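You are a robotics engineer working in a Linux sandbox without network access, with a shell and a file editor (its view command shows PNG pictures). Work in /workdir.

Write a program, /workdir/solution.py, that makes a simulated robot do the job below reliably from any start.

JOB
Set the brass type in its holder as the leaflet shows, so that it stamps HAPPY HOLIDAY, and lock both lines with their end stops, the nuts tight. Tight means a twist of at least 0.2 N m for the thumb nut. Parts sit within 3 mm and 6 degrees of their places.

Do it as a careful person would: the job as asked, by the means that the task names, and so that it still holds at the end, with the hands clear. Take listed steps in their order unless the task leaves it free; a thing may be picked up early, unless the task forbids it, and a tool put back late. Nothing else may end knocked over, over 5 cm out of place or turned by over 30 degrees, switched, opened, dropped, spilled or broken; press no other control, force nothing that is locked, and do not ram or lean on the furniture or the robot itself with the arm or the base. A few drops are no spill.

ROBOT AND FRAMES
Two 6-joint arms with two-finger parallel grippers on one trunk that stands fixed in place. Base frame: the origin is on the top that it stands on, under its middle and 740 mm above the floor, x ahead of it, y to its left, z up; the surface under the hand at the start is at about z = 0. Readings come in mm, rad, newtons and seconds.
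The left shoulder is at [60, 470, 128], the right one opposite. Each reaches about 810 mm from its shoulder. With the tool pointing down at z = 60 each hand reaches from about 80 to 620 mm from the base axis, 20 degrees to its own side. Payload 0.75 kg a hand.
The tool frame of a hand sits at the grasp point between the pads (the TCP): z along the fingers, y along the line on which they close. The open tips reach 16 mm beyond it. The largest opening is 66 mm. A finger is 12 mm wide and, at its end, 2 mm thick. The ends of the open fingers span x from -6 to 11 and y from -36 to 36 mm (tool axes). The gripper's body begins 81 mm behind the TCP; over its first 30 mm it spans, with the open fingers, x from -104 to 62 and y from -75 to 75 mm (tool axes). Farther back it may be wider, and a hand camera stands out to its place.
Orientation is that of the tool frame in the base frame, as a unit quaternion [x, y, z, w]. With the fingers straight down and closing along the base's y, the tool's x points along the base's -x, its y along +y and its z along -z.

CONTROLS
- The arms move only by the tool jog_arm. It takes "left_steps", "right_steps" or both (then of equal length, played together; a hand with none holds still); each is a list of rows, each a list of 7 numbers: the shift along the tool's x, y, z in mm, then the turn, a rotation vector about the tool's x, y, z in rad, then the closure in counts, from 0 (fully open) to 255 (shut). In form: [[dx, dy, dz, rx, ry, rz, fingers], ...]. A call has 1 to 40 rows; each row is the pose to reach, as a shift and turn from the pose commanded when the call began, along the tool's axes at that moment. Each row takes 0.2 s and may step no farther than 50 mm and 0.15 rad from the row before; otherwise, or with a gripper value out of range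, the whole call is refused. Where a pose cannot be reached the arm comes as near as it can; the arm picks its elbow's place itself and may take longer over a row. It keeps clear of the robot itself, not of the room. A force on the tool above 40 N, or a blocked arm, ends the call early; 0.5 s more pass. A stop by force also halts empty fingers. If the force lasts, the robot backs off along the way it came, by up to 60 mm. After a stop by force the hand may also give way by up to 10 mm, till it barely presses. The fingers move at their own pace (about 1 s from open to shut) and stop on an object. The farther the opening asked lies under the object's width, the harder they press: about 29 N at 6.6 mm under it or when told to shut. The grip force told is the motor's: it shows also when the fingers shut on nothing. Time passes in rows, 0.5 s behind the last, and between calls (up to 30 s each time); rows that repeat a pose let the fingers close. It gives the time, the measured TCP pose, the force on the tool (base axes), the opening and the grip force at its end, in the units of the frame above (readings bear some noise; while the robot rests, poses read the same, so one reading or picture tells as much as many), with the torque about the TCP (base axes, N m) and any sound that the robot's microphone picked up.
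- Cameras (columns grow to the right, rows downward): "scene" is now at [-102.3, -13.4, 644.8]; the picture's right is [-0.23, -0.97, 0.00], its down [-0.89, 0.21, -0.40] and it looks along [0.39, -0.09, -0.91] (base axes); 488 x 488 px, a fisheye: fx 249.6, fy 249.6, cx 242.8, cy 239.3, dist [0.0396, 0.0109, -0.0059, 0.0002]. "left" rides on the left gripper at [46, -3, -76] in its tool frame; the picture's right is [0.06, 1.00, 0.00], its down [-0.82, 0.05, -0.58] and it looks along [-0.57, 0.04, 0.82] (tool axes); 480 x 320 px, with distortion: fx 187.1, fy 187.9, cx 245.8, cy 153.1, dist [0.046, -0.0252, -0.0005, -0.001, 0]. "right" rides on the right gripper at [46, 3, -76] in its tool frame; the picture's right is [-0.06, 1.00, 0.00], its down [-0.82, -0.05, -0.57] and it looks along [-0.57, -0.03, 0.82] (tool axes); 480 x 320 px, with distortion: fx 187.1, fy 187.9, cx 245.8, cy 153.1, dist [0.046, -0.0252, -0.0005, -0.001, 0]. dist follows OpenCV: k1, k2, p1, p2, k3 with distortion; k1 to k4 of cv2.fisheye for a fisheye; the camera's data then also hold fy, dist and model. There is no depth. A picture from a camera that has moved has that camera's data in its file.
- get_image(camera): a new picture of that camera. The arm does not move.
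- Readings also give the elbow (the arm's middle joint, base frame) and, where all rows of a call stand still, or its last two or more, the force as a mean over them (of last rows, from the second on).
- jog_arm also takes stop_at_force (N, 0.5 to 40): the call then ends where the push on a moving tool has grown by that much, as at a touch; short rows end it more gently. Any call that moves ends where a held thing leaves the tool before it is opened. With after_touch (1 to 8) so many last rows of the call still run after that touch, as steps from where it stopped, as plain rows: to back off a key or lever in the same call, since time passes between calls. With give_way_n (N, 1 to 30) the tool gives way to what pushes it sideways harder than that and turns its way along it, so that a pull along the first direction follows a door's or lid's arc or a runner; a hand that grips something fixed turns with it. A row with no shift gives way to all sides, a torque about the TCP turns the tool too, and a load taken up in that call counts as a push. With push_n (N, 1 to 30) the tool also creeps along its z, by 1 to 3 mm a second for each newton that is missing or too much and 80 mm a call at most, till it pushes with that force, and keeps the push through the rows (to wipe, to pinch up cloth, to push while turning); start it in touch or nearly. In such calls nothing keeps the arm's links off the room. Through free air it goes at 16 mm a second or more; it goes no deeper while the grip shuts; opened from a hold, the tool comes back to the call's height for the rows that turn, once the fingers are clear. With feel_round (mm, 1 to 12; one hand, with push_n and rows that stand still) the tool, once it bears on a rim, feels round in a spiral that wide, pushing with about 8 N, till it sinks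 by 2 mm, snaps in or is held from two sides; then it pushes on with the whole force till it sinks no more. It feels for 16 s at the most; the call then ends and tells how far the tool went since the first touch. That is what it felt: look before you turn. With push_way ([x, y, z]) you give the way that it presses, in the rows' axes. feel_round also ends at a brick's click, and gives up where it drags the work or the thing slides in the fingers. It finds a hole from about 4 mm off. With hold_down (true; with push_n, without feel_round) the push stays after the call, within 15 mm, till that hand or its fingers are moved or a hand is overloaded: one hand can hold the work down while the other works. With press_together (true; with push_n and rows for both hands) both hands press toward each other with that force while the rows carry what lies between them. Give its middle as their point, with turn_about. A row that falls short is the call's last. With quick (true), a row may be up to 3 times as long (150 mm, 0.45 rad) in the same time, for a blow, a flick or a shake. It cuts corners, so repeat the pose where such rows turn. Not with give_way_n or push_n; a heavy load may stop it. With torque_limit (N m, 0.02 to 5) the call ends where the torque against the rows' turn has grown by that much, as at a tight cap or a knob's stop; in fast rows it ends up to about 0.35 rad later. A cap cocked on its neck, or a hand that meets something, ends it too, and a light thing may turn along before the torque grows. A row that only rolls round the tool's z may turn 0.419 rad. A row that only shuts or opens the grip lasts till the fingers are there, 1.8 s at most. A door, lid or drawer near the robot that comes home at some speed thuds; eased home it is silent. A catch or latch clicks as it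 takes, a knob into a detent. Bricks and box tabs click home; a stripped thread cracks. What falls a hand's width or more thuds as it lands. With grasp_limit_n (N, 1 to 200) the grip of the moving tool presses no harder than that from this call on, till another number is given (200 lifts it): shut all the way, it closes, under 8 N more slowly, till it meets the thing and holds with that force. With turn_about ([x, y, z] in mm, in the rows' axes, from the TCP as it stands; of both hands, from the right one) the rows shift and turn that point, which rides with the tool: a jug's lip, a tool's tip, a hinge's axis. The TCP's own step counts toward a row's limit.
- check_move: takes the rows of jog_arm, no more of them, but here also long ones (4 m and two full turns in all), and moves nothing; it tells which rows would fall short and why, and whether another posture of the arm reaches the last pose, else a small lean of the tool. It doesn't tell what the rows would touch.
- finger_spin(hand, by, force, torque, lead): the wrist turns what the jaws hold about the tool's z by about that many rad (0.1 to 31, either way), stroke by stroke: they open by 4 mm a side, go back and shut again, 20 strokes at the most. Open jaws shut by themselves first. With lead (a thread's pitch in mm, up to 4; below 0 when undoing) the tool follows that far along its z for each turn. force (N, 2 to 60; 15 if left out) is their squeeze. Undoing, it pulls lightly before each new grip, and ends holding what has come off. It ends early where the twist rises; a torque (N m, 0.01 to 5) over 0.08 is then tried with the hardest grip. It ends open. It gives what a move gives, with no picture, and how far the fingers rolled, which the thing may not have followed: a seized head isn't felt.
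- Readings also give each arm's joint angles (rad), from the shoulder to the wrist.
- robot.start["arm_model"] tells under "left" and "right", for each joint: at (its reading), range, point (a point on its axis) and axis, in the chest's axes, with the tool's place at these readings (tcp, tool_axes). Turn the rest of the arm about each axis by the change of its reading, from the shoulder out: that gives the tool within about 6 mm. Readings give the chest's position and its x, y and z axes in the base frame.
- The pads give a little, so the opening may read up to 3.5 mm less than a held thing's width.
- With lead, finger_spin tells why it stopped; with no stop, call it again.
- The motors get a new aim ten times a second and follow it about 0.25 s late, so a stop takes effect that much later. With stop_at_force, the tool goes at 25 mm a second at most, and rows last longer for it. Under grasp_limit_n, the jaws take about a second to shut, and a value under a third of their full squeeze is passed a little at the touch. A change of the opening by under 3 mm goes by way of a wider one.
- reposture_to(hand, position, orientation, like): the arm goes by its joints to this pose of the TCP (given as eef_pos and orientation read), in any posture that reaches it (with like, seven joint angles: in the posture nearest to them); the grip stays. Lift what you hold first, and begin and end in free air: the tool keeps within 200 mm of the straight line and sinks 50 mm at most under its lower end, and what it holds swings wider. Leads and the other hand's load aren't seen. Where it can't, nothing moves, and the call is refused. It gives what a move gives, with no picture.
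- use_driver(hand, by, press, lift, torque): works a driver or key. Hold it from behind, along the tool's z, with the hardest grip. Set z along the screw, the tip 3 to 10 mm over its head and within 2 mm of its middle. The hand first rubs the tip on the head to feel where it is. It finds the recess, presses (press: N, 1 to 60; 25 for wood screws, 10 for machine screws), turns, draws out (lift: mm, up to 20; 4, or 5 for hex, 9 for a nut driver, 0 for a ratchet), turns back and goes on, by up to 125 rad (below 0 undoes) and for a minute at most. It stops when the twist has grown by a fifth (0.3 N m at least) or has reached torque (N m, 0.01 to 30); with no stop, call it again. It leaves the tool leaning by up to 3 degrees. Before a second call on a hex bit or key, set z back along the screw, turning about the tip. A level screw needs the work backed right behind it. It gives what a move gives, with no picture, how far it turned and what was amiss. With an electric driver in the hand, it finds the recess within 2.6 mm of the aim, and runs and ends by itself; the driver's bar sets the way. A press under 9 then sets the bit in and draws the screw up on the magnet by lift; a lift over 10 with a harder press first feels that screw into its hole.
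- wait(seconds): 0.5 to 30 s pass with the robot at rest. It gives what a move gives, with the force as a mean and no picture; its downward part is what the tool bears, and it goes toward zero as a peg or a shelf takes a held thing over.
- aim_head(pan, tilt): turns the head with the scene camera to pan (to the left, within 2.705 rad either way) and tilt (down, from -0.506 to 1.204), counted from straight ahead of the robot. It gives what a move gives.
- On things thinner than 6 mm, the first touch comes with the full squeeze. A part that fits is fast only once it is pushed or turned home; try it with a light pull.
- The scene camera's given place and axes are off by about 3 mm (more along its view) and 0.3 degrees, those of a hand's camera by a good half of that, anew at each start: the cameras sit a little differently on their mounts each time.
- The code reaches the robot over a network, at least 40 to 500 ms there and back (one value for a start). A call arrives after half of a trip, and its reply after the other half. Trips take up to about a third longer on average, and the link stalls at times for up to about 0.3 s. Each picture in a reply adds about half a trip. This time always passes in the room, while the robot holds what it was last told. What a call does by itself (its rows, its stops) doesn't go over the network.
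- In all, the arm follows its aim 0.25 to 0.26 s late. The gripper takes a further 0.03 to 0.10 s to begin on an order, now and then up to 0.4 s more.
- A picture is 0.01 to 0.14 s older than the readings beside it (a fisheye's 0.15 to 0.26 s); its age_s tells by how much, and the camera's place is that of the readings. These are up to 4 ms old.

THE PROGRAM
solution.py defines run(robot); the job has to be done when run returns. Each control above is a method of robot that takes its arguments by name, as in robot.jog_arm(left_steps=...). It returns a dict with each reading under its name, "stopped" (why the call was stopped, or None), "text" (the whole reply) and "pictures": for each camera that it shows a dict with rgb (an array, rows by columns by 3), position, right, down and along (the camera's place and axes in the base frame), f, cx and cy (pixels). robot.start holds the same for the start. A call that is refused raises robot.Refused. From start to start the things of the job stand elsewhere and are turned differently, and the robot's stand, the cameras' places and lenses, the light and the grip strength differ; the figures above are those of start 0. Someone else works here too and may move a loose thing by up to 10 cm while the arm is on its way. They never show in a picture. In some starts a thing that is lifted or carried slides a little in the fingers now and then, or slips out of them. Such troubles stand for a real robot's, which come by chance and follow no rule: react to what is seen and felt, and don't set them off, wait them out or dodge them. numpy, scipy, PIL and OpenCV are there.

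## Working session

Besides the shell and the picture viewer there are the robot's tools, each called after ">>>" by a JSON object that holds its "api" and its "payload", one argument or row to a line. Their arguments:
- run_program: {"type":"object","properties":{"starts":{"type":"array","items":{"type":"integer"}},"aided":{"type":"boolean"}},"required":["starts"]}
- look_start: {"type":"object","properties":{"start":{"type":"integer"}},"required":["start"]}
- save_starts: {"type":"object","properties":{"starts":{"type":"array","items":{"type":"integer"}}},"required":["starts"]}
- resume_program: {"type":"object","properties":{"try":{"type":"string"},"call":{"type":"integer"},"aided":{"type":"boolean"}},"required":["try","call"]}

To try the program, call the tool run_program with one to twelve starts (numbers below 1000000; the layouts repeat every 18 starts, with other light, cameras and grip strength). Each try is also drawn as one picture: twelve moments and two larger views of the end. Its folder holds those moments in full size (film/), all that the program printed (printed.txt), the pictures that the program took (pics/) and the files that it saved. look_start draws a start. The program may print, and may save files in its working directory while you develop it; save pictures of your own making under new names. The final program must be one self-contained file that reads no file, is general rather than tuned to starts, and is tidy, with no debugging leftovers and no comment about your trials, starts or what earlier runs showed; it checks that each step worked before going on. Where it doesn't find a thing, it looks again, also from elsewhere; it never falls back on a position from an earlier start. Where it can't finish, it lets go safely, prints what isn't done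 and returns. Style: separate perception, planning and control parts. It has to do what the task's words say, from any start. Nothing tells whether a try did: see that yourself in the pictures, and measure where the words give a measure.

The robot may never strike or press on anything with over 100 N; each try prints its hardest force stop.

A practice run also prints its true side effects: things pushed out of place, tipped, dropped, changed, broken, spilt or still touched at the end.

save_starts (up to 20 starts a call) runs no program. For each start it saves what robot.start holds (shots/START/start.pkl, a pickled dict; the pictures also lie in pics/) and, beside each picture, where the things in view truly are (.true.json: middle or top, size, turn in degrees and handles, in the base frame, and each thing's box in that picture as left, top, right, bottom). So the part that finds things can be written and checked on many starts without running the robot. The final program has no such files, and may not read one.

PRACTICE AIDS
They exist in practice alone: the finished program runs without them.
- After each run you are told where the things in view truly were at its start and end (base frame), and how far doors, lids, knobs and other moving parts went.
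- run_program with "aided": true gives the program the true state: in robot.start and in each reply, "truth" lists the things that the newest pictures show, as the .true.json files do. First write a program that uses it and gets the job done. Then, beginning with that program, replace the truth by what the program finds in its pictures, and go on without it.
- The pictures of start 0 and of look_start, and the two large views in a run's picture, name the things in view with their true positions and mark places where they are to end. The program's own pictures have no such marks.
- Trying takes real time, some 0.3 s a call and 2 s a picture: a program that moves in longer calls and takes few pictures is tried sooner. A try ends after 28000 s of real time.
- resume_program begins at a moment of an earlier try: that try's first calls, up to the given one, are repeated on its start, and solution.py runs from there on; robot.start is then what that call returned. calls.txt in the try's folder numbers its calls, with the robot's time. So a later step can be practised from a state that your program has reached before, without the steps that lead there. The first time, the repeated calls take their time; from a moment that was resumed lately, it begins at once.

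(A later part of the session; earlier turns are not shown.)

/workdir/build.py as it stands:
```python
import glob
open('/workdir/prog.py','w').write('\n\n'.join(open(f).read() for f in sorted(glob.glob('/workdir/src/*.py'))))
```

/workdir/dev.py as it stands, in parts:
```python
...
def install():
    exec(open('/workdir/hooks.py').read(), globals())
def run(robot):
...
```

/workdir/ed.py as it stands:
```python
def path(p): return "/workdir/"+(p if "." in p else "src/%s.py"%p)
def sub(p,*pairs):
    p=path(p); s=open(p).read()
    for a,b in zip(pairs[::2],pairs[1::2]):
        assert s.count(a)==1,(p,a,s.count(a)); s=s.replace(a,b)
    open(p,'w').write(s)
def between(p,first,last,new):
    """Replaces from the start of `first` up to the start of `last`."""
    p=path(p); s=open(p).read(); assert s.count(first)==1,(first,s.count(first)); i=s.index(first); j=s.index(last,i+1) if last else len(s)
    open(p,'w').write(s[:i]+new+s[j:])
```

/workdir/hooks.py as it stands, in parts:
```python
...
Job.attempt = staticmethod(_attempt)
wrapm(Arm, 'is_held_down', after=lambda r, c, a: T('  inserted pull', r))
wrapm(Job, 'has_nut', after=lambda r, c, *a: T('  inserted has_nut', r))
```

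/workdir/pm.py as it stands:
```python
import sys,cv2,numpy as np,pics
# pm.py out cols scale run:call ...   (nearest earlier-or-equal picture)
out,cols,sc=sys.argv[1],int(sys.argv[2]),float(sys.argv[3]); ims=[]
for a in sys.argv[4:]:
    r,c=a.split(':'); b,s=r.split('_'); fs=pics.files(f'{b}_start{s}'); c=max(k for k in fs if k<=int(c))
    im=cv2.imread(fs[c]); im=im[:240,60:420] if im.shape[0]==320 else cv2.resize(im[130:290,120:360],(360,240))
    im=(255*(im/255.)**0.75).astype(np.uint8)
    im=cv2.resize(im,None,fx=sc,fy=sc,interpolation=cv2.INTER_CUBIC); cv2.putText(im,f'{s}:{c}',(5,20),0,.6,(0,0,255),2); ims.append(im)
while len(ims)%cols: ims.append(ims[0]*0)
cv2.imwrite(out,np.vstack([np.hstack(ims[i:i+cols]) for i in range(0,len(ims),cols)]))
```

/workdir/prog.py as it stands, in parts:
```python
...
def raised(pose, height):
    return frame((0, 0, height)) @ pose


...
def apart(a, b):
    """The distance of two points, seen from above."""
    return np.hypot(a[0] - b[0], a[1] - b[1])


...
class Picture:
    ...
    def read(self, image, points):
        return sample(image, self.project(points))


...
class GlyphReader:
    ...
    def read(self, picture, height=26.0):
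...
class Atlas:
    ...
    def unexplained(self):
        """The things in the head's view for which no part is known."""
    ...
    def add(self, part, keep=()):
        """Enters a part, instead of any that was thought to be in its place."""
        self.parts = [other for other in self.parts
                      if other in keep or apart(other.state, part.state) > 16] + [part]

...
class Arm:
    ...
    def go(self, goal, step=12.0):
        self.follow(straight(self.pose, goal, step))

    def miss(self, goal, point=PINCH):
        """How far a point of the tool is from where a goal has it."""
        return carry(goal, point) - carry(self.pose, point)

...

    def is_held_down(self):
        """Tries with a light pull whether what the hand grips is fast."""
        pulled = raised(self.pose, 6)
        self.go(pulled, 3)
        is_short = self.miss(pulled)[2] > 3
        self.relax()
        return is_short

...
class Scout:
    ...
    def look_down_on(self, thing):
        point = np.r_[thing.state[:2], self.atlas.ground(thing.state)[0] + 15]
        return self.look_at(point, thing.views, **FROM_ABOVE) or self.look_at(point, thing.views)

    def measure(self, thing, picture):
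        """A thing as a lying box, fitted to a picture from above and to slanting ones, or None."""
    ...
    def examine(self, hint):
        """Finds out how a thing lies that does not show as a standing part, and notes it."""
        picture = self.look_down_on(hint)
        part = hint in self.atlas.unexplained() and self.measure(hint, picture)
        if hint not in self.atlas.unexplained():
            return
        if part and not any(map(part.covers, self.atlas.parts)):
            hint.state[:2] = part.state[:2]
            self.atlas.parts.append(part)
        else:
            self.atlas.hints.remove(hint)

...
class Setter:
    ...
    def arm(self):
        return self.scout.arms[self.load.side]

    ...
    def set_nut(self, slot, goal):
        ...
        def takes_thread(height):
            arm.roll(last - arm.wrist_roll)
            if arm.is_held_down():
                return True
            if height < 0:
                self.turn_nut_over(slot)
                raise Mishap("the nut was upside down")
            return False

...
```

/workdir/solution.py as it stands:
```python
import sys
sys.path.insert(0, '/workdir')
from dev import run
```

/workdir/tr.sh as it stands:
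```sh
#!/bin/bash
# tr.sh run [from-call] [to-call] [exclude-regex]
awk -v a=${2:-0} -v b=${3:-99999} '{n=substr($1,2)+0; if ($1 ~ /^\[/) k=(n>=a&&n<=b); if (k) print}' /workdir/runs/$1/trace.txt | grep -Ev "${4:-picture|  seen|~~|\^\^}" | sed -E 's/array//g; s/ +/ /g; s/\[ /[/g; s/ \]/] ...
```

```bash
cd /workdir && W=200 ./tr.sh 026_start92 960 1045 "picture|mark" | sed -E 's/parts [0-9]+ unexpl [0-9]+//' | awk '!/seen/ || ++n%5==0' | head -50; python3 pm.py m.png 3 1.1 026_92:1013 026_92:1020 026_92:1028 026_92:1034 026_93:904 026_93:917
```

```text
[960 2888s] blocks [('block', '[373.8 72. 25.] yaw -85', ([23., 18.]))]
[964 2907s] blocks [('block', '[373.3 71.8 30.] yaw -86', ([22., 17.]))]
[974 2947s] seen  words 56 off [-0.6 0.11 0.06 1.58 -2.26 -3.5] [-0.34 -0.86 -2.71] holder [378.18 -77.29] -90.18
[979 2972s] FALLEN 5 [374.1 71.4 33.1] yaw 98 [20.4 16. 18.1] [0.58 1.1 1.04 1.09]
[979 2972s] EXAMINE [374.08 71.39 38. 0.]
[980 2972s] pick left block lying [374.1 71.4 33.1] yaw 98 way 90 0 0 gap 6 ROUGH 0 tips 21 cost 1.2 relay [180. 40. 18.1] yaw -150
[984 2981s] go z 55.1 miss [1.9 0.57 4.2] [-0.22 -0.12 -0.11] F [0.4, -1.5, -1.7] op 32.6
[985 2983s] settle [0.56 -1.9 4.2] -> [0.41 -0.03 -0.26] [0.09 0.12 0.3] n 1
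[986 2985s] go z 36.6 miss [1.43 1.03 2.92] [-0.29 -0.04 0.05] F [0.7, -0.9, -1.6] op 32.6
[987 2987s] settle [1.03 -1.43 2.92] -> [-0.17 0.28 0.91] [0.31 0.03 0.22] n 1
[989 2990s] go z 41.7 miss [1.54 0.6 3.06] [-0.33 -0.11 0.2] F [0.5, -1.7, -2.6] op 22.5
[990 2991s] inserted pull True
[991 2992s] MISHAP block is not between the fingers as it should be
[991 2992s] === checkpoint afresh
[998 3015s] TABLE parts L*NYAIYDnnOssE unexplained [('block', ([378., 76.]))]
[998 3015s] TRUTH [('h', [365.0, 73.0, 23.0], 90, -172.0)]
[1006 3051s] seen AO  words 59 off [-0.61 0.11 0.06 1.59 -2.26 -3.5] [-0.35 -0.86 -2.7] holder [378.21 -77.32] -90.19
[1006 3051s] blocks []
[1009 3068s] blocks [('block', '[373.9 72.9 25.] yaw -79', ([23., 18.]))]
[1013 3087s] blocks [('block', '[373.2 72.9 30.] yaw -81', ([23., 17.]))]
[1023 3126s] seen  words 59 off [-0.61 0.11 0.06 1.59 -2.26 -3.5] [-0.35 -0.86 -2.69] holder [378.23 -77.32] -90.19
[1028 3151s] FALLEN 5 [373.9 72. 33.] yaw 100 [19.6 15.9 18.] [0.6 1.1 1.05 1.07]
[1028 3151s] EXAMINE [373.87 72.03 38. 0.]
[1029 3151s] pick left block lying [373.9 72. 33.] yaw 100 way 270 0 0 gap 6 ROUGH 0 tips 20 cost 1.2 relay [200. 40. 18.] yaw 30
[1034 3166s] go z 55.0 miss [1.8 1.66 5.36] [-0.37 -0.22 0.14] F [-1.3, 1.6, -3.0] op 32.0
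[1036 3170s] settle [1.65 -1.8 5.36] -> [0.14 0.99 1.55] [0.64 -0.24 0.25] n 2
[1037 3172s] go z 36.5 miss [3.23 0.22 2.48] [-0.36 -0.2 -0.14] F [-2.9, 4.4, -1.9] op 32.0
[1039 3176s] settle [0.21 -3.23 2.48] -> [-0.64 -0.47 0.62] [0.19 0.38 0.13] n 2
[1041 3179s] go z 41.9 miss [0.63 0.26 3.42] [-0.15 -0.12 0.21] F [6.0, -7.6, -1.1] op 22.3
[1042 3180s] inserted pull True
[1043 3181s] MISHAP block is not between the fingers as it should be
[1043 3181s] === checkpoint afresh
```

View /workdir/m.png

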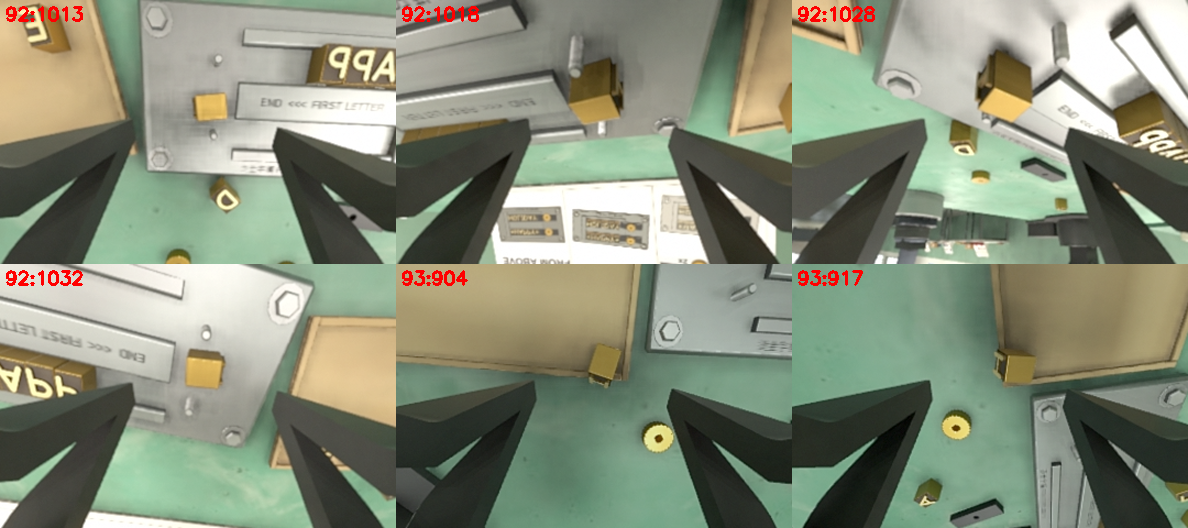

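```bash
cd /workdir && python3 - <<'E'
from ed import *
sub('6_arm','''    def is_held_down(self):''','''    def is_held_down(self, pull=14.0):''','raised(self.pose, 6)\n        self.go(pulled, 3)\n        is_short = self.miss(pulled)[2] > 3\n','raised(self.pose, pull)\n        self.go(pulled, 3)\n        is_short = self.miss(pulled)[2] > pull / 2\n')
sub('7_job','            if arm.is_held_down():\n','            if arm.is_held_down(pull=6.0):\n',
'''        picture = self.look_down_on(hint)
        part = hint in self.atlas.unexplained() and self.measure(hint, picture)
''','''        picture, known = self.look_down_on(hint), list(self.atlas.parts)
        part = hint in self.atlas.unexplained() and self.measure(hint, picture)
        if part:  # Seen aslant, its glyph may have been read as that of a part beside it.
            self.atlas.parts = [other for other in self.atlas.parts
                                if other in known or not 5 < apart(other.state, part.state) < 24]
''')
sub('hooks.py',"after=lambda r, c, a: T('  inserted pull', r)","after=lambda r, c, a, **k: T('  inserted pull', r)")
E
python3 build.py; echo nut pulls; for f in runs/02[2-6]_*/trace.txt; do grep -B2 "inserted pull" $f | sed -E 's/\[ +/[/g; s/ +/ /g' | awk '/ roll /{r=1} / go z/{m=$10} /inserted pull/{if(r) printf "%.1f%s ", m, substr($5,1,1); r=0}'; done; echo; for s in 95 96 90; do W=180 ./tr.sh 026_start$s 0 3000 "picture|  seen|mark|checkpoint" | grep -E "TRUTH|pick|MISHAP|go z|settle" | awk '/TRUTH/{t=$0} /pick/{p=$0} /go z|settle/{g=$0} /MISHAP (something|block is|P is)/{print t; print p; print g; print $0}'; done
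```

```text
nut pulls
5.1T 0.3F -0.4F 4.2T 5.3T 4.0T -1.0F -0.8F 4.3T 4.7T 0.9F 4.5T 3.9T 1.2F 4.0T 0.4F 4.4T 2.9F 0.7F -1.4F 4.8T 0.7F 4.8T 0.0F 4.9T 4.9T 4.9T -0.5F 4.4T 4.7T 0.8F 4.4T 4.1T 3.8T 4.7T 5.1T 
[263 678s] TRUTH [('a', [166.0, 167.0, 9.0], 90, -92.0), ('p', [349.0, 252.0, 20.0], 90, 40.0), ('p', [283.0, 562.0, 8.0], 90, -137.0)]
[325 841s] pick left block lying [160. 80. 14.8] yaw 150 way 0 36 0 gap 7 cost 3.0 relay [148.9 86.4 13.7] yaw -30
[337 878s] settle [1.13 -1.39 2.28] -> [-0.33 0.05 -0.21] [0.48 0.18 0.] n 3
[339 880s] MISHAP block is not between the fingers as it should be
[856 2172s] TRUTH [('a', [166.0, 167.0, 9.0], 90, -92.0), ('p', [231.0, 131.0, 18.0], 90, 101.0)]
[882 2276s] pick left block lying [231.5 128.4 25.4] yaw 94 way 0 28 0 gap 7 cost 2.3 relay [196.5 80. 14.] yaw 0
[888 2300s] go z 19.9 miss [-1.15 -1.12 -5.7] [0.81 0.29 -0.49] F [-1.6, 3.6, 6.8] op 32.6
[888 2300s] MISHAP something is in the left hand's way
[909 2355s] TRUTH [('a', [166.0, 167.0, 9.0], 90, -92.0), ('p', [232.0, 128.0, 18.0], 90, 102.0)]
[936 2459s] pick left block lying [232.1 125.5 26.] yaw 93 way 0 28 0 gap 7 cost 2.3 relay [140.9 132.1 14.1] yaw -150
[943 2479s] go z 19.9 miss [-1.14 -1. -5.74] [0.79 0.32 -0.43] F [-2.8, 6.0, 8.4] op 32.0
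[943 2479s] MISHAP something is in the left hand's way
[964 2534s] TRUTH [('a', [166.0, 167.0, 9.0], 90, -92.0), ('p', [234.0, 125.0, 18.0], 90, 103.0)]
[991 2637s] pick left block lying [233.8 122.2 25.6] yaw 96 way 0 28 0 gap 7 cost 2.3 relay [140.5 131.8 14.3] yaw -150
[997 2661s] go z 19.9 miss [-0.99 -0.91 -5.55] [0.45 0.51 0.02] F [-3.2, 4.6, 6.5] op 33.0
[997 2661s] MISHAP something is in the left hand's way
[604 1554s] TRUTH [('stop', [346.0, 168.0, 17.0], 180, 90.0)]
[906 2161s] pick left nut standing [251.2 -35. 12.1] yaw -0 way 270 0 0 gap 7 cost 0.0 final
[914 2178s] go z 18.0 miss [0.56 -0.13 -9.36] [0.38 0.29 -0.67] F [-3.1, 6.1, 8.9] op 39.4
[914 2178s] MISHAP something is in the left hand's way
[295 826s] TRUTH [('a', [390.0, -205.0, 9.0], 90, -110.0), ('p', [138.0, -100.0, 11.0], 90, 103.0), ('p', [303.0, -10.0, 15.0], 45, -42.0)]
[344 979s] pick right P standing [297. -13.9 23.] yaw -40 way 180 0 1 gap 7 cost 3.0 final
[351 999s] settle [-0.26 1.51 1.06] -> [0.41 -0.17 0.6] [-0.35 -0.34 -0.1] n 1
[354 1002s] MISHAP P is not between the fingers as it should be
[427 1175s] TRUTH [('a', [390.0, -205.0, 9.0], 90, -110.0), ('p', [138.0, -100.0, 11.0], 90, 103.0)]
[488 1366s] pick left block lying [340. 20. 22.3] yaw 90 way 0 36 0 gap 7 cost 3.0 relay [322.5 30.1 15.] yaw -30
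[497 1392s] settle [-1.26 -0.89 1.67] -> [0.55 -0.57 1.09] [-0.18 -0.09 0.16] n 1
[499 1395s] MISHAP block is not between the fingers as it should be
```

```bash
cd /workdir && python3 - <<'E'
from ed import *
sub('6_arm','''        self.go(pulled, 3)
        is_short''','''        try:
            self.go(pulled, 3)
        except Mishap:
            return True
        is_short''')
E
python3 build.py; awk 'length>100' prog.py; python3 - <<'E'
import ast,re,collections,builtins
s=open('/workdir/prog.py').read(); t=ast.parse(s)
words=collections.Counter(re.findall(r'[A-Za-z_]\w*',s))
names=set()
for n in ast.walk(t):
    if isinstance(n,(ast.FunctionDef,ast.ClassDef)): names.add(n.name)
    if isinstance(n,ast.Name) and isinstance(n.ctx,ast.Store): names.add(n.id)
    if isinstance(n,ast.Attribute) and isinstance(n.ctx,ast.Store): names.add(n.attr)
    if isinstance(n,ast.arg): names.add(n.arg)
    if isinstance(n,ast.alias): names.add(n.asname or n.name)
    if isinstance(n,ast.ExceptHandler) and n.name: names.add(n.name)
print('once',[n for n in names if words[n]==1])
print('undefined',{n.id for n in ast.walk(t) if isinstance(n,ast.Name) and n.id not in names and not hasattr(builtins,n.id)})
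for f in ast.walk(t):
    if isinstance(f,ast.FunctionDef):
        st={n.id for n in ast.walk(f) if isinstance(n,ast.Name) and isinstance(n.ctx,ast.Store)}|{a.arg for a in f.args.args}
        ld={n.id for n in ast.walk(f) if isinstance(n,ast.Name) and isinstance(n.ctx,ast.Load)}
        if st-ld-{'_','self'}: print('unused in',f.name,st-ld-{'_','self'})
print(len(s.split('\n')))
E
grep -n "#" prog.py | grep -v "====\|-----" | cut -c1-130; grep -n "open(\|print(\|truth\|pickle\|sleep" prog.py; cat endv.py
```

```text
once ['__post_init__']
undefined set()
2522
16:# The job and its things
19:# The holder's frame lies on the table, under the middle of the end bar's inner face. Its x
20:# runs along the channels toward that bar, its y away from the robot. Each line is given, as
21:# in the leaflet, from the bar on, with the y of its channel.
29:LEAFLET_TO_WALL = 200.0  # at the least, from its foot
32:TWIST_WANTED, TWIST_ENOUGH = 0.35, 0.26  # N m, with a margin for the wrist's own friction
34:# A part's frame lies in the middle of its top, with z up. Parts are set with the holder's axes.
46:# The head's post and the arms' bases as upright cylinders: x, y, top, radius.
217:# Perception: pictures
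340:# Perception: flat patterns (glyphs, the holder's words, the holes of stops and nuts)
440:# The strokes of each sign as it reads, in a square from -1 to 1.
462:# The words on the holder's middle rail: each sign with the x of its left and right side.
618:# Perception: parts that have fallen over
722:# Perception: the whole table, from the head's camera
830:# Perception: where everything is, and where the arms truly are
860:SURE_RANGE = 190.0  # from farther off, a calibrated camera does not name new parts
1133:# Planning: what is in the way
1136:FINGERS_TO_BASE = 100.0  # the least that the robot keeps between them and their arm's axis
1202:# Planning: routes, views, grasps and moves
1206:ROOMY_POINT = (240.0, 0.0)  # both hands get here with ease, and can lean all ways
1587:# Control: one arm
1590:MOST_LEAD = 5.0  # how much nearer to the arm's base than the hand its command may lie
1783:# Control: getting about and looking
1786:TIME_ALLOWED = 9000.0  # seconds, after which the job is given up
1918:        if part:  # Seen aslant, its glyph may have been read as that of a part beside it.
1942:# Control: taking parts and putting them in their places
2210:# Control: the job
2217:    STACKED = 44.0  # a part with a higher top rests on the set type
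2273:    def reopen(self, index):
2286:            self.reopen(index)
2420:            self.reopen(index)
2467:            print(f"Setback: {mishap}")
2514:        print("Not done: " + ", ".join(undone) if undone else "Both lines are set and locked.")
import sys,os,json,cv2,numpy as np
b=sys.argv[1]; tiles=[]
for r in sorted(d for d in os.listdir('runs') if d.startswith(b+'_')):
    p='runs/%s/pics'%r
    fs=sorted([f for f in os.listdir(p) if f.endswith('.png') and 'scene' not in f], key=lambda f:int(f.split('_')[0]))
    best=None
    for f in fs[-3:]:
        im=cv2.imread(p+'/'+f); s=((im[...,2].astype(int)-im[...,0]>50)&(im[...,1]>70)).sum()
        best=im if f==fs[-1] else best
    cv2.putText(best,r,(5,18),0,.6,(0,255,255),2); tiles.append(best)
while len(tiles)%3: tiles.append(np.zeros_like(tiles[0]))
cv2.imwrite('endv_%s.png'%b,np.vstack([np.hstack(tiles[i:i+3]) for i in range(0,len(tiles),3)]))
```

```bash
cd /workdir && cp prog.py solution.py && cp prog.py final_027.py && cp -r src src_bak8 && python3 -c "import solution"
```

```text
(no output)
```

>>> {"api": "run_program", "payload": {
  "starts": [102,103,104,105,106,107,108,109,110,111,112,113]
}}

```text
start 102: the program ran to its end; ended at 2711 s after 1221 calls; force stops 0; side effects: none; picture: runs/027_start102/film.png
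truly, at the start (base frame, mm): brass star type middle [443.0, -244.0, 12.0], turned -123.0 degrees; brass type letter h middle [333.0, 350.0, 17.0], turned -85.0 degrees; brass type letter a middle [340.0, -91.0, 17.0], turned -94.0 degrees; brass type letter p middle [177.0, 311.0, 12.0], turned -2.0 degrees; brass type letter p middle [526.0, 307.0, 12.0], turned -169.0 degrees; brass type letter y middle [334.0, -186.0, 17.0], turned -94.0 degrees; brass star type middle [407.0, 471.0, 12.0], turned 22.0 degrees; brass type letter h middle [269.0, 441.0, 17.0], turned -85.0 degrees; brass type letter o middle [518.0, -101.0, 12.0], turned -9.0 degrees; brass type letter l middle [108.0, 186.0, 12.0], turned 180.0 degrees; brass type letter i middle [379.0, -341.0, 12.0], turned -78.0 degrees; brass type letter d middle [204.0, 141.0, 12.0], turned -124.0 degrees; brass type letter a middle [488.0, -159.0, 12.0], turned -112.0 degrees; brass type letter y middle [390.0, -190.0, 17.0], turned -94.0 degrees; end stop middle [224.0, 64.0, 5.0], turned -160.0 degrees; end stop middle [127.0, -83.0, 5.0], turned 139.0 degrees
truly, at the end (base frame, mm): brass star type middle [395.0, 125.0, 24.0], turned -90.0 degrees; brass type letter h middle [395.0, 45.0, 24.0], turned -90.0 degrees; brass type letter a middle [395.0, 62.0, 24.0], turned -90.0 degrees; brass type letter p middle [395.0, 94.0, 24.0], turned -90.0 degrees; brass type letter p middle [395.0, 79.0, 24.0], turned -90.0 degrees; brass type letter y middle [395.0, 109.0, 24.0], turned -90.0 degrees; brass star type middle [395.0, 29.0, 24.0], turned -90.0 degrees; brass type letter h middle [345.0, 31.0, 24.0], turned -90.0 degrees; brass type letter o middle [345.0, 48.0, 24.0], turned -90.0 degrees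; brass type letter l middle [345.0, 64.0, 24.0], turned -90.0 degrees; brass type letter i middle [345.0, 76.0, 24.0], turned -90.0 degrees; brass type letter d middle [345.0, 90.0, 24.0], turned -90.0 degrees; brass type letter a middle [345.0, 107.0, 24.0], turned -90.0 degrees; brass type letter y middle [345.0, 124.0, 24.0], turned -90.0 degrees; end stop middle [396.0, 168.0, 17.0], turned 87.0 degrees; end stop middle [346.0, 170.0, 17.0], turned 88.0 degrees
Setback: the left arm stopped: stopped in row 19 (left hand): the held thing left the tool; the commanded pose is now the measured one
Both lines are set and locked.

start 103: the program ran to its end; ended at 3037 s after 1208 calls; force stops 0; side effects: none; picture: runs/027_start103/film.png
truly, at the start (base frame, mm): brass star type middle [407.0, -331.0, 12.0], turned 84.0 degrees; brass type letter h middle [345.0, 287.0, 17.0], turned -90.0 degrees; brass type letter a middle [309.0, -112.0, 17.0], turned -93.0 degrees; brass type letter p middle [490.0, 381.0, 12.0], turned -7.0 degrees; brass type letter p middle [453.0, 379.0, 12.0], turned 107.0 degrees; brass type letter y middle [304.0, -208.0, 17.0], turned -93.0 degrees; brass star type middle [224.0, 463.0, 12.0], turned 40.0 degrees; brass type letter h middle [211.0, 365.0, 12.0], turned -175.0 degrees; brass type letter o middle [361.0, -174.0, 17.0], turned 176.0 degrees; brass type letter l middle [501.0, 299.0, 12.0], turned -47.0 degrees; brass type letter i middle [167.0, -268.0, 12.0], turned -75.0 degrees; brass type letter d middle [399.0, 124.0, 12.0], turned 63.0 degrees; brass type letter a middle [365.0, -115.0, 17.0], turned -93.0 degrees; brass type letter y middle [360.0, -211.0, 17.0], turned -93.0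 degrees; end stop middle [194.0, 175.0, 5.0], turned 150.0 degrees; end stop middle [224.0, -13.0, 5.0], turned 69.0 degrees
truly, at the end (base frame, mm): brass star type middle [345.0, -21.0, 24.0], turned 90.0 degrees; brass type letter h middle [295.0, -19.0, 24.0], turned -90.0 degrees; brass type letter a middle [345.0, 12.0, 24.0], turned -90.0 degrees; brass type letter p middle [345.0, 29.0, 24.0], turned -90.0 degrees; brass type letter p middle [345.0, 44.0, 24.0], turned -90.0 degrees; brass type letter y middle [345.0, 59.0, 24.0], turned -90.0 degrees; brass star type middle [345.0, 75.0, 24.0], turned 90.0 degrees; brass type letter h middle [345.0, -5.0, 24.0], turned 90.0 degrees; brass type letter o middle [295.0, -2.0, 24.0], turned -90.0 degrees; brass type letter l middle [295.0, 14.0, 24.0], turned -90.0 degrees; brass type letter i middle [295.0, 26.0, 24.0], turned -90.0 degrees; brass type letter d middle [295.0, 40.0, 24.0], turned -90.0 degrees; brass type letter a middle [295.0, 57.0, 24.0], turned -90.0 degrees; brass type letter y middle [295.0, 74.0, 24.0], turned -90.0 degrees; end stop middle [344.0, 120.0, 17.0], turned 90.0 degrees; end stop middle [296.0, 120.0, 17.0], turned 87.0 degrees
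Setback: the left arm stopped: stopped in row 9 (left hand): the held thing left the tool; the commanded pose is now the measured one
Setback: A does not go into its place
Setback: the left arm stopped: stopped in row 8 (left hand): the held thing left the tool; the commanded pose is now the measured one
Both lines are set and locked.

start 104: the program ran to its end; ended at 2390 s after 986 calls; force stops 0; side effects: none; picture: runs/027_start104/film.png
truly, at the start (base frame, mm): brass star type middle [417.0, -129.0, 17.0], turned -35.0 degrees; brass type letter h middle [371.0, 315.0, 17.0], turned -86.0 degrees; brass type letter a middle [342.0, -93.0, 17.0], turned -90.0 degrees; brass type letter p middle [331.0, 526.0, 12.0], turned -64.0 degrees; brass type letter p middle [431.0, 358.0, 12.0], turned 101.0 degrees; brass type letter y middle [274.0, 5.0, 12.0], turned 144.0 degrees; brass star type middle [184.0, 386.0, 12.0], turned 130.0 degrees; brass type letter h middle [332.0, 416.0, 17.0], turned 28.0 degrees; brass type letter o middle [441.0, -329.0, 12.0], turned -66.0 degrees; brass type letter l middle [532.0, 200.0, 12.0], turned -104.0 degrees; brass type letter i middle [142.0, -116.0, 12.0], turned -70.0 degrees; brass type letter d middle [127.0, 212.0, 12.0], turned 4.0 degrees; brass type letter a middle [466.0, -28.0, 12.0], turned -92.0 degrees; brass type letter y middle [398.0, -189.0, 17.0], turned -90.0 degrees; end stop middle [241.0, 158.0, 5.0], turned 124.0 degrees; end stop middle [158.0, 51.0, 5.0], turned -163.0 degrees
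truly, at the end (base frame, mm): brass star type middle [395.0, 125.0, 24.0], turned -90.0 degrees; brass type letter h middle [345.0, 31.0, 24.0], turned -90.0 degrees; brass type letter a middle [395.0, 62.0, 24.0], turned -90.0 degrees; brass type letter p middle [395.0, 79.0, 24.0], turned -90.0 degrees; brass type letter p middle [395.0, 94.0, 24.0], turned -90.0 degrees; brass type letter y middle [345.0, 124.0, 24.0], turned -90.0 degrees; brass star type middle [395.0, 29.0, 24.0], turned -90.0 degrees; brass type letter h middle [395.0, 45.0, 24.0], turned -90.0 degrees; brass type letter o middle [345.0, 48.0, 24.0], turned -90.0 degrees; brass type letter l middle [345.0, 64.0, 24.0], turned -90.0 degrees; brass type letter i middle [345.0, 76.0, 24.0], turned -90.0 degrees; brass type letter d middle [345.0, 90.0, 24.0], turned -90.0 degrees; brass type letter a middle [345.0, 107.0, 24.0], turned -90.0 degrees; brass type letter y middle [395.0, 109.0, 24.0], turned -90.0 degrees; end stop middle [395.0, 169.0, 17.0], turned 90.0 degrees; end stop middle [345.0, 169.0, 17.0], turned -90.0 degrees
Setback: the left arm stopped: stopped in row 8 (left hand): the held thing left the tool; the commanded pose is now the measured one
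Setback: the left arm stopped: stopped in row 11 (left hand): the held thing left the tool; the commanded pose is now the measured one
Both lines are set and locked.

start 105: the program ran to its end; ended at 2431 s after 980 calls; force stops 0; side effects: none; picture: runs/027_start105/film.png
truly, at the start (base frame, mm): brass star type middle [398.0, -319.0, 12.0], turned -156.0 degrees; brass type letter h middle [298.0, 241.0, 17.0], turned -90.0 degrees; brass type letter a middle [242.0, -193.0, 17.0], turned -90.0 degrees; brass type letter p middle [149.0, 335.0, 12.0], turned 141.0 degrees; brass type letter p middle [316.0, 295.0, 17.0], turned 62.0 degrees; brass type letter y middle [104.0, -143.0, 12.0], turned -163.0 degrees; brass star type middle [134.0, 266.0, 12.0], turned -85.0 degrees; brass type letter h middle [242.0, 337.0, 17.0], turned -90.0 degrees; brass type letter o middle [382.0, -272.0, 12.0], turned -44.0 degrees; brass type letter l middle [463.0, 183.0, 12.0], turned 54.0 degrees; brass type letter i middle [72.0, -208.0, 12.0], turned 97.0 degrees; brass type letter d middle [369.0, 47.0, 12.0], turned 124.0 degrees; brass type letter a middle [298.0, -193.0, 17.0], turned -90.0 degrees; brass type letter y middle [298.0, -289.0, 17.0], turned -90.0 degrees; end stop middle [72.0, 73.0, 5.0], turned 122.0 degrees; end stop middle [117.0, -79.0, 5.0], turned 167.0 degrees
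truly, at the end (base frame, mm): brass star type middle [295.0, -71.0, 24.0], turned 90.0 degrees; brass type letter h middle [295.0, -55.0, 24.0], turned -90.0 degrees; brass type letter a middle [295.0, -38.0, 24.0], turned -90.0 degrees; brass type letter p middle [295.0, -6.0, 24.0], turned -90.0 degrees; brass type letter p middle [295.0, -21.0, 24.0], turned -90.0 degrees; brass type letter y middle [245.0, 24.0, 24.0], turned -90.0 degrees; brass star type middle [295.0, 25.0, 24.0], turned -90.0 degrees; brass type letter h middle [245.0, -69.0, 24.0], turned -90.0 degrees; brass type letter o middle [245.0, -52.0, 24.0], turned -90.0 degrees; brass type letter l middle [245.0, -36.0, 24.0], turned -90.0 degrees; brass type letter d middle [245.0, -10.0, 24.0], turned -90.0 degrees; brass type letter a middle [245.0, 7.0, 24.0], turned -90.0 degrees; brass type letter y middle [295.0, 9.0, 24.0], turned -90.0 degrees; end stop middle [245.0, 70.0, 17.0], turned 90.0 degrees; end stop middle [295.0, 68.0, 17.0], turned -90.0 degrees; thumb nut middle [295.0, 69.0, 28.0], turned -141.0 degrees
Setback: L is not between the fingers as it should be
Setback: L is not between the fingers as it should be
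Setback: stop is not between the fingers as it should be
Both lines are set and locked.

start 106: the program ran to its end; ended at 2380 s after 1013 calls; force stops 0; side effects: none; picture: runs/027_start106/film.png
truly, at the start (base frame, mm): brass star type middle [551.0, -160.0, 12.0], turned -68.0 degrees; brass type letter h middle [404.0, 387.0, 17.0], turned 133.0 degrees; brass type letter a middle [320.0, -64.0, 17.0], turned 16.0 degrees; brass type letter p middle [175.0, 398.0, 12.0], turned -180.0 degrees; brass type letter p middle [469.0, 248.0, 12.0], turned 163.0 degrees; brass type letter y middle [131.0, -82.0, 12.0], turned 7.0 degrees; brass star type middle [335.0, 442.0, 17.0], turned -34.0 degrees; brass type letter h middle [351.0, 487.0, 17.0], turned -175.0 degrees; brass type letter o middle [564.0, -46.0, 12.0], turned 1.0 degrees; brass type letter l middle [290.0, 127.0, 12.0], turned 156.0 degrees; brass type letter i middle [242.0, -224.0, 12.0], turned 111.0 degrees; brass type letter d middle [452.0, 179.0, 12.0], turned 97.0 degrees; brass type letter a middle [393.0, -61.0, 17.0], turned -91.0 degrees; brass type letter y middle [391.0, -157.0, 17.0], turned -91.0 degrees; end stop middle [242.0, 201.0, 5.0], turned 146.0 degrees; end stop middle [208.0, 70.0, 5.0], turned 168.0 degrees
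truly, at the end (base frame, mm): brass star type middle [395.0, 125.0, 24.0], turned -90.0 degrees; brass type letter h middle [395.0, 45.0, 24.0], turned 90.0 degrees; brass type letter a middle [345.0, 107.0, 24.0], turned -90.0 degrees; brass type letter p middle [395.0, 94.0, 24.0], turned -90.0 degrees; brass type letter p middle [395.0, 79.0, 24.0], turned -90.0 degrees; brass type letter y middle [395.0, 109.0, 24.0], turned -90.0 degrees; brass star type middle [395.0, 29.0, 24.0], turned -90.0 degrees; brass type letter h middle [345.0, 31.0, 24.0], turned 90.0 degrees; brass type letter o middle [345.0, 48.0, 24.0], turned -90.0 degrees; brass type letter l middle [345.0, 64.0, 24.0], turned -90.0 degrees; brass type letter i middle [345.0, 76.0, 24.0], turned 90.0 degrees; brass type letter d middle [345.0, 90.0, 24.0], turned -90.0 degrees; brass type letter a middle [395.0, 62.0, 24.0], turned -90.0 degrees; brass type letter y middle [345.0, 124.0, 24.0], turned -90.0 degrees; end stop middle [394.0, 170.0, 17.0], turned 90.0 degrees; end stop middle [346.0, 169.0, 17.0], turned 88.0 degrees
Setback: the left arm stopped: stopped in row 9 (left hand): the held thing left the tool; the commanded pose is now the measured one
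Both lines are set and locked.

start 107: the program ran to its end; ended at 2074 s after 874 calls; force stops 0; side effects: none; picture: runs/027_start107/film.png
truly, at the start (base frame, mm): brass star type middle [487.0, -137.0, 12.0], turned -171.0 degrees; brass type letter h middle [456.0, 234.0, 17.0], turned -91.0 degrees; brass type letter a middle [342.0, -193.0, 17.0], turned -90.0 degrees; brass type letter p middle [229.0, 401.0, 12.0], turned 178.0 degrees; brass type letter p middle [489.0, 77.0, 12.0], turned 107.0 degrees; brass type letter y middle [342.0, -289.0, 17.0], turned -90.0 degrees; brass star type middle [176.0, 210.0, 12.0], turned 4.0 degrees; brass type letter h middle [400.0, 420.0, 12.0], turned -85.0 degrees; brass type letter o middle [508.0, -259.0, 12.0], turned 147.0 degrees; brass type letter l middle [329.0, 181.0, 12.0], turned -154.0 degrees; brass type letter d middle [147.0, 103.0, 12.0], turned -51.0 degrees; brass type letter a middle [398.0, -193.0, 17.0], turned -90.0 degrees; brass type letter y middle [398.0, -289.0, 17.0], turned -90.0 degrees; end stop middle [240.0, 112.0, 5.0], turned -45.0 degrees; end stop middle [215.0, -179.0, 5.0], turned 67.0 degrees; thumb nut middle [223.0, -31.0, 6.0], turned 29.0 degrees
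truly, at the end (base frame, mm): brass star type middle [395.0, -71.0, 24.0], turned 90.0 degrees; brass type letter h middle [395.0, -55.0, 24.0], turned -90.0 degrees; brass type letter a middle [395.0, -38.0, 24.0], turned -90.0 degrees; brass type letter p middle [395.0, -21.0, 24.0], turned -90.0 degrees; brass type letter p middle [395.0, -6.0, 24.0], turned -90.0 degrees; brass type letter y middle [395.0, 9.0, 24.0], turned -90.0 degrees; brass star type middle [395.0, 25.0, 24.0], turned -90.0 degrees; brass type letter h middle [345.0, -69.0, 24.0], turned -90.0 degrees; brass type letter o middle [345.0, -52.0, 24.0], turned -90.0 degrees; brass type letter a middle [345.0, 7.0, 24.0], turned -90.0 degrees; brass type letter y middle [345.0, 24.0, 24.0], turned -90.0 degrees; end stop middle [395.0, 70.0, 17.0], turned -91.0 degrees; end stop middle [344.0, 69.0, 17.0], turned 90.0 degrees; thumb nut middle [395.0, 69.0, 28.0], turned 42.0 degrees; thumb nut middle [345.0, 69.0, 28.0], turned 179.0 degrees
Setback: no route for the right hand
Both lines are set and locked.

start 108: the program ran to its end; ended at 2000 s after 889 calls; force stops 0; side effects: none; picture: runs/027_start108/film.png
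truly, at the start (base frame, mm): brass star type middle [408.0, -264.0, 12.0], turned -48.0 degrees; brass type letter h middle [292.0, 277.0, 17.0], turned -44.0 degrees; brass type letter a middle [207.0, -121.0, 17.0], turned -91.0 degrees; brass type letter p middle [259.0, 367.0, 17.0], turned -12.0 degrees; brass type letter p middle [370.0, 155.0, 12.0], turned -92.0 degrees; brass type letter y middle [206.0, -217.0, 17.0], turned -91.0 degrees; brass star type middle [207.0, 469.0, 12.0], turned 166.0 degrees; brass type letter h middle [132.0, 325.0, 12.0], turned 146.0 degrees; brass type letter o middle [368.0, -116.0, 12.0], turned 147.0 degrees; brass type letter l middle [371.0, 74.0, 12.0], turned -29.0 degrees; brass type letter i middle [20.0, -237.0, 12.0], turned 15.0 degrees; brass type letter d middle [143.0, 19.0, 12.0], turned -94.0 degrees; brass type letter a middle [263.0, -122.0, 17.0], turned -91.0 degrees; brass type letter y middle [262.0, -218.0, 17.0], turned -91.0 degrees; end stop middle [-48.0, 94.0, 5.0], turned 48.0 degrees; end stop middle [-53.0, -105.0, 5.0], turned 21.0 degrees
truly, at the end (base frame, mm): brass star type middle [245.0, 75.0, 24.0], turned -90.0 degrees; brass type letter h middle [245.0, -5.0, 24.0], turned -90.0 degrees; brass type letter a middle [245.0, 12.0, 24.0], turned -90.0 degrees; brass type letter p middle [245.0, 29.0, 24.0], turned -90.0 degrees; brass type letter p middle [245.0, 44.0, 24.0], turned -90.0 degrees; brass type letter y middle [245.0, 59.0, 24.0], turned -90.0 degrees; brass star type middle [245.0, -21.0, 24.0], turned -90.0 degrees; brass type letter h middle [195.0, -19.0, 24.0], turned -90.0 degrees; brass type letter o middle [195.0, -2.0, 24.0], turned 90.0 degrees;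 brass type letter l middle [195.0, 14.0, 24.0], turned -90.0 degrees; brass type letter i middle [195.0, 26.0, 24.0], turned 90.0 degrees; brass type letter d middle [195.0, 40.0, 24.0], turned -90.0 degrees; brass type letter a middle [195.0, 57.0, 24.0], turned -90.0 degrees; brass type letter y middle [195.0, 74.0, 24.0], turned -90.0 degrees; end stop middle [196.0, 119.0, 17.0], turned 87.0 degrees; end stop middle [244.0, 120.0, 17.0], turned 90.0 degrees
Both lines are set and locked.

start 109: the program ran to its end; ended at 2347 s after 1041 calls; force stops 0; side effects: none; picture: runs/027_start109/film.png
truly, at the start (base frame, mm): brass star type middle [453.0, 134.0, 12.0], turned -134.0 degrees; brass type letter h middle [401.0, 322.0, 17.0], turned 77.0 degrees; brass type letter a middle [354.0, -91.0, 17.0], turned -89.0 degrees; brass type letter p middle [176.0, 355.0, 12.0], turned 103.0 degrees; brass type letter p middle [124.0, 138.0, 12.0], turned -97.0 degrees; brass type letter y middle [355.0, -187.0, 17.0], turned -89.0 degrees; brass star type middle [247.0, 444.0, 12.0], turned -2.0 degrees; brass type letter h middle [329.0, 433.0, 17.0], turned -90.0 degrees; brass type letter o middle [583.0, -217.0, 12.0], turned 146.0 degrees; brass type letter l middle [292.0, 168.0, 12.0], turned 43.0 degrees; brass type letter i middle [168.0, -67.0, 12.0], turned -23.0 degrees; brass type letter d middle [453.0, 349.0, 12.0], turned 159.0 degrees; brass type letter a middle [410.0, -91.0, 17.0], turned -89.0 degrees; brass type letter y middle [411.0, -187.0, 17.0], turned -89.0 degrees; end stop middle [155.0, 201.0, 5.0], turned -114.0 degrees; end stop middle [250.0, -6.0, 5.0], turned -126.0 degrees
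truly, at the end (base frame, mm): brass star type middle [395.0, 125.0, 24.0], turned -90.0 degrees; brass type letter h middle [395.0, 45.0, 24.0], turned 90.0 degrees; brass type letter a middle [395.0, 62.0, 24.0], turned -90.0 degrees; brass type letter p middle [395.0, 93.0, 24.0], turned -90.0 degrees; brass type letter p middle [395.0, 78.0, 24.0], turned -90.0 degrees; brass type letter y middle [395.0, 109.0, 24.0], turned -90.0 degrees; brass star type middle [395.0, 29.0, 24.0], turned -90.0 degrees; brass type letter h middle [345.0, 30.0, 24.0], turned -90.0 degrees; brass type letter o middle [345.0, 48.0, 24.0], turned 90.0 degrees; brass type letter l middle [345.0, 64.0, 24.0], turned -90.0 degrees; brass type letter i middle [345.0, 76.0, 24.0], turned -90.0 degrees; brass type letter d middle [345.0, 89.0, 24.0], turned -90.0 degrees; brass type letter a middle [345.0, 107.0, 24.0], turned -90.0 degrees; brass type letter y middle [345.0, 124.0, 24.0], turned -90.0 degrees; end stop middle [396.0, 169.0, 17.0], turned -90.0 degrees; end stop middle [345.0, 170.0, 17.0], turned -92.0 degrees
Setback: * is not between the fingers as it should be
Setback: the left arm stopped: stopped in row 20 (left hand): the held thing left the tool; the commanded pose is now the measured one
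Both lines are set and locked.

start 110: the program ran to its end; ended at 2109 s after 759 calls; force stops 0; side effects: none; picture: runs/027_start110/film.png
truly, at the start (base frame, mm): brass star type middle [446.0, -57.0, 12.0], turned 169.0 degrees; brass type letter h middle [392.0, 231.0, 17.0], turned -79.0 degrees; brass type letter a middle [328.0, -184.0, 17.0], turned -90.0 degrees; brass type letter p middle [221.0, 199.0, 12.0], turned 69.0 degrees; brass type letter p middle [492.0, 70.0, 12.0], turned -154.0 degrees; brass type letter y middle [328.0, -280.0, 17.0], turned -90.0 degrees; brass star type middle [482.0, 272.0, 12.0], turned -129.0 degrees; brass type letter h middle [323.0, 307.0, 17.0], turned 42.0 degrees; brass type letter o middle [495.0, -156.0, 12.0], turned -44.0 degrees; brass type letter l middle [440.0, 286.0, 12.0], turned -133.0 degrees; brass type letter i middle [182.0, -220.0, 12.0], turned -160.0 degrees; brass type letter d middle [290.0, 54.0, 12.0], turned -44.0 degrees; brass type letter a middle [384.0, -184.0, 17.0], turned -90.0 degrees; brass type letter y middle [395.0, -271.0, 17.0], turned 125.0 degrees; end stop middle [145.0, 127.0, 5.0], turned -119.0 degrees; end stop middle [271.0, -68.0, 5.0], turned -97.0 degrees
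truly, at the end (base frame, mm): brass star type middle [395.0, -71.0, 24.0], turned -90.0 degrees; brass type letter h middle [395.0, -55.0, 24.0], turned -90.0 degrees; brass type letter a middle [395.0, -38.0, 24.0], turned -90.0 degrees; brass type letter p middle [395.0, -21.0, 24.0], turned -90.0 degrees; brass type letter p middle [395.0, -6.0, 24.0], turned -90.0 degrees; brass type letter y middle [345.0, 24.0, 24.0], turned -90.0 degrees; brass star type middle [395.0, 25.0, 24.0], turned 90.0 degrees; brass type letter h middle [345.0, -69.0, 24.0], turned -90.0 degrees; brass type letter o middle [345.0, -52.0, 24.0], turned -90.0 degrees; brass type letter l middle [345.0, -36.0, 24.0], turned -90.0 degrees; brass type letter d middle [345.0, -10.0, 24.0], turned -90.0 degrees; brass type letter a middle [345.0, 7.0, 24.0], turned -90.0 degrees; brass type letter y middle [395.0, 9.0, 24.0], turned -90.0 degrees; end stop middle [396.0, 69.0, 17.0], turned -91.0 degrees; end stop middle [345.0, 68.0, 17.0], turned -90.0 degrees; thumb nut middle [395.0, 69.0, 28.0], turned -71.0 degrees
Both lines are set and locked.

start 111: the program ran to its end; ended at 2050 s after 915 calls; force stops 0; side effects: none; picture: runs/027_start111/film.png
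truly, at the start (base frame, mm): brass star type middle [459.0, 19.0, 12.0], turned -2.0 degrees; brass type letter h middle [399.0, 212.0, 12.0], turned 74.0 degrees; brass type letter a middle [94.0, -18.0, 12.0], turned -5.0 degrees; brass type letter p middle [198.0, 261.0, 12.0], turned -17.0 degrees; brass type letter p middle [449.0, 371.0, 12.0], turned 69.0 degrees; brass type letter y middle [203.0, -38.0, 12.0], turned 25.0 degrees; brass star type middle [393.0, 542.0, 12.0], turned -87.0 degrees; brass type letter h middle [277.0, 412.0, 17.0], turned -91.0 degrees; brass type letter o middle [319.0, -302.0, 12.0], turned -149.0 degrees; brass type letter l middle [411.0, 86.0, 12.0], turned -72.0 degrees; brass type letter d middle [471.0, 247.0, 12.0], turned 93.0 degrees; brass type letter a middle [348.0, -93.0, 17.0], turned -90.0 degrees; brass type letter y middle [348.0, -189.0, 17.0], turned -90.0 degrees; end stop middle [182.0, 66.0, 5.0], turned -161.0 degrees; end stop middle [215.0, 10.0, 5.0], turned -171.0 degrees; thumb nut middle [190.0, 206.0, 6.0], turned -151.0 degrees
truly, at the end (base frame, mm): brass star type middle [345.0, 125.0, 24.0], turned -90.0 degrees; brass type letter h middle [295.0, 31.0, 24.0], turned 90.0 degrees; brass type letter a middle [295.0, 107.0, 24.0], turned -90.0 degrees; brass type letter p middle [345.0, 79.0, 24.0], turned -90.0 degrees; brass type letter p middle [345.0, 94.0, 24.0], turned -90.0 degrees; brass type letter y middle [345.0, 109.0, 24.0], turned -90.0 degrees; brass star type middle [345.0, 29.0, 24.0], turned 90.0 degrees; brass type letter h middle [345.0, 45.0, 24.0], turned -90.0 degrees; brass type letter o middle [295.0, 48.0, 24.0], turned 90.0 degrees; brass type letter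 l middle [295.0, 64.0, 24.0], turned -90.0 degrees; brass type letter i middle [295.0, 76.0, 24.0], turned -90.0 degrees; brass type letter d middle [295.0, 90.0, 24.0], turned -90.0 degrees; brass type letter a middle [345.0, 62.0, 24.0], turned -90.0 degrees; brass type letter y middle [295.0, 124.0, 24.0], turned -90.0 degrees; end stop middle [295.0, 169.0, 17.0], turned -90.0 degrees; end stop middle [346.0, 169.0, 17.0], turned 90.0 degrees
Setback: the right arm stopped: stopped in row 12 (right hand): the held thing left the tool; the commanded pose is now the measured one
Both lines are set and locked.

start 112: the program ran to its end; ended at 2789 s after 1019 calls; force stops 0; side effects: none; picture: runs/027_start112/film.png
truly, at the start (base frame, mm): brass star type middle [434.0, 103.0, 12.0], turned 145.0 degrees; brass type letter h middle [372.0, 403.0, 17.0], turned -99.0 degrees; brass type letter a middle [359.0, -34.0, 17.0], turned -113.0 degrees; brass type letter p middle [94.0, 293.0, 12.0], turned 157.0 degrees; brass type letter p middle [470.0, 148.0, 12.0], turned 168.0 degrees; brass type letter y middle [322.0, -122.0, 17.0], turned -113.0 degrees; brass star type middle [333.0, 597.0, 12.0], turned 6.0 degrees; brass type letter h middle [331.0, 507.0, 17.0], turned -99.0 degrees; brass type letter o middle [436.0, -173.0, 9.0], turned 155.0 degrees; brass type letter l middle [439.0, 253.0, 12.0], turned 18.0 degrees; brass type letter i middle [235.0, 101.0, 12.0], turned -144.0 degrees; brass type letter d middle [154.0, 326.0, 12.0], turned 95.0 degrees; brass type letter a middle [411.0, -55.0, 17.0], turned -113.0 degrees; brass type letter y middle [373.0, -144.0, 17.0], turned -113.0 degrees; end stop middle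 [234.0, 278.0, 5.0], turned -87.0 degrees; end stop middle [172.0, 158.0, 5.0], turned -63.0 degrees
truly, at the end (base frame, mm): brass star type middle [345.0, 175.0, 24.0], turned -90.0 degrees; brass type letter h middle [295.0, 80.0, 24.0], turned -90.0 degrees; brass type letter a middle [345.0, 112.0, 24.0], turned -90.0 degrees; brass type letter p middle [345.0, 129.0, 24.0], turned -90.0 degrees; brass type letter p middle [345.0, 144.0, 24.0], turned -90.0 degrees; brass type letter y middle [295.0, 174.0, 24.0], turned -90.0 degrees; brass star type middle [345.0, 79.0, 24.0], turned -90.0 degrees; brass type letter h middle [345.0, 95.0, 24.0], turned 90.0 degrees; brass type letter o middle [295.0, 98.0, 24.0], turned -90.0 degrees; brass type letter l middle [295.0, 114.0, 24.0], turned -90.0 degrees; brass type letter i middle [295.0, 126.0, 24.0], turned -90.0 degrees; brass type letter d middle [295.0, 139.0, 24.0], turned -90.0 degrees; brass type letter a middle [295.0, 157.0, 24.0], turned -90.0 degrees; brass type letter y middle [345.0, 159.0, 24.0], turned -90.0 degrees; end stop middle [295.0, 218.0, 17.0], turned -90.0 degrees; end stop middle [346.0, 218.0, 17.0], turned -90.0 degrees
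Setback: the left arm stopped: stopped in row 9 (left hand): the held thing left the tool; the commanded pose is now the measured one
Both lines are set and locked.

start 113: the program ran to its end; ended at 2097 s after 896 calls; force stops 0; side effects: none; picture: runs/027_start113/film.png
truly, at the start (base frame, mm): brass star type middle [378.0, -48.0, 12.0], turned 47.0 degrees; brass type letter h middle [378.0, 397.0, 17.0], turned 146.0 degrees; brass type letter a middle [272.0, -20.0, 17.0], turned -91.0 degrees; brass type letter p middle [349.0, 591.0, 12.0], turned -15.0 degrees; brass type letter p middle [119.0, 175.0, 12.0], turned 171.0 degrees; brass type letter y middle [270.0, -116.0, 17.0], turned -91.0 degrees; brass star type middle [117.0, 280.0, 12.0], turned -46.0 degrees; brass type letter h middle [310.0, 499.0, 17.0], turned -91.0 degrees; brass type letter o middle [415.0, 5.0, 12.0], turned -49.0 degrees; brass type letter l middle [296.0, 357.0, 17.0], turned 90.0 degrees; brass type letter i middle [223.0, -226.0, 12.0], turned 76.0 degrees; brass type letter d middle [234.0, 257.0, 12.0], turned -129.0 degrees; brass type letter a middle [328.0, -21.0, 17.0], turned -91.0 degrees; brass type letter y middle [326.0, -117.0, 17.0], turned -91.0 degrees; end stop middle [207.0, 132.0, 5.0], turned 16.0 degrees; end stop middle [180.0, -1.0, 5.0], turned 98.0 degrees
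truly, at the end (base frame, mm): brass star type middle [345.0, 175.0, 24.0], turned 90.0 degrees; brass type letter h middle [345.0, 95.0, 24.0], turned 90.0 degrees; brass type letter a middle [345.0, 112.0, 24.0], turned -90.0 degrees; brass type letter p middle [345.0, 128.0, 24.0], turned -90.0 degrees; brass type letter p middle [345.0, 143.0, 24.0], turned -90.0 degrees; brass type letter y middle [345.0, 159.0, 24.0], turned -90.0 degrees; brass star type middle [345.0, 79.0, 24.0], turned -90.0 degrees; brass type letter h middle [295.0, 80.0, 24.0], turned 90.0 degrees; brass type letter o middle [295.0, 98.0, 24.0], turned -90.0 degrees; brass type letter l middle [295.0, 114.0, 24.0], turned -90.0 degrees; brass type letter i middle [295.0, 126.0, 24.0], turned 90.0 degrees; brass type letter d middle [295.0, 140.0, 24.0], turned -90.0 degrees; brass type letter a middle [295.0, 157.0, 24.0], turned -90.0 degrees; brass type letter y middle [295.0, 174.0, 24.0], turned -90.0 degrees; end stop middle [295.0, 218.0, 17.0], turned -90.0 degrees; end stop middle [346.0, 218.0, 17.0], turned 90.0 degrees
Setback: the left arm stopped: stopped in row 11 (left hand): the held thing left the tool; the commanded pose is now the measured one
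Setback: the left arm stopped: stopped in row 8 (left hand): the held thing left the tool; the commanded pose is now the measured one
Both lines are set and locked.
```

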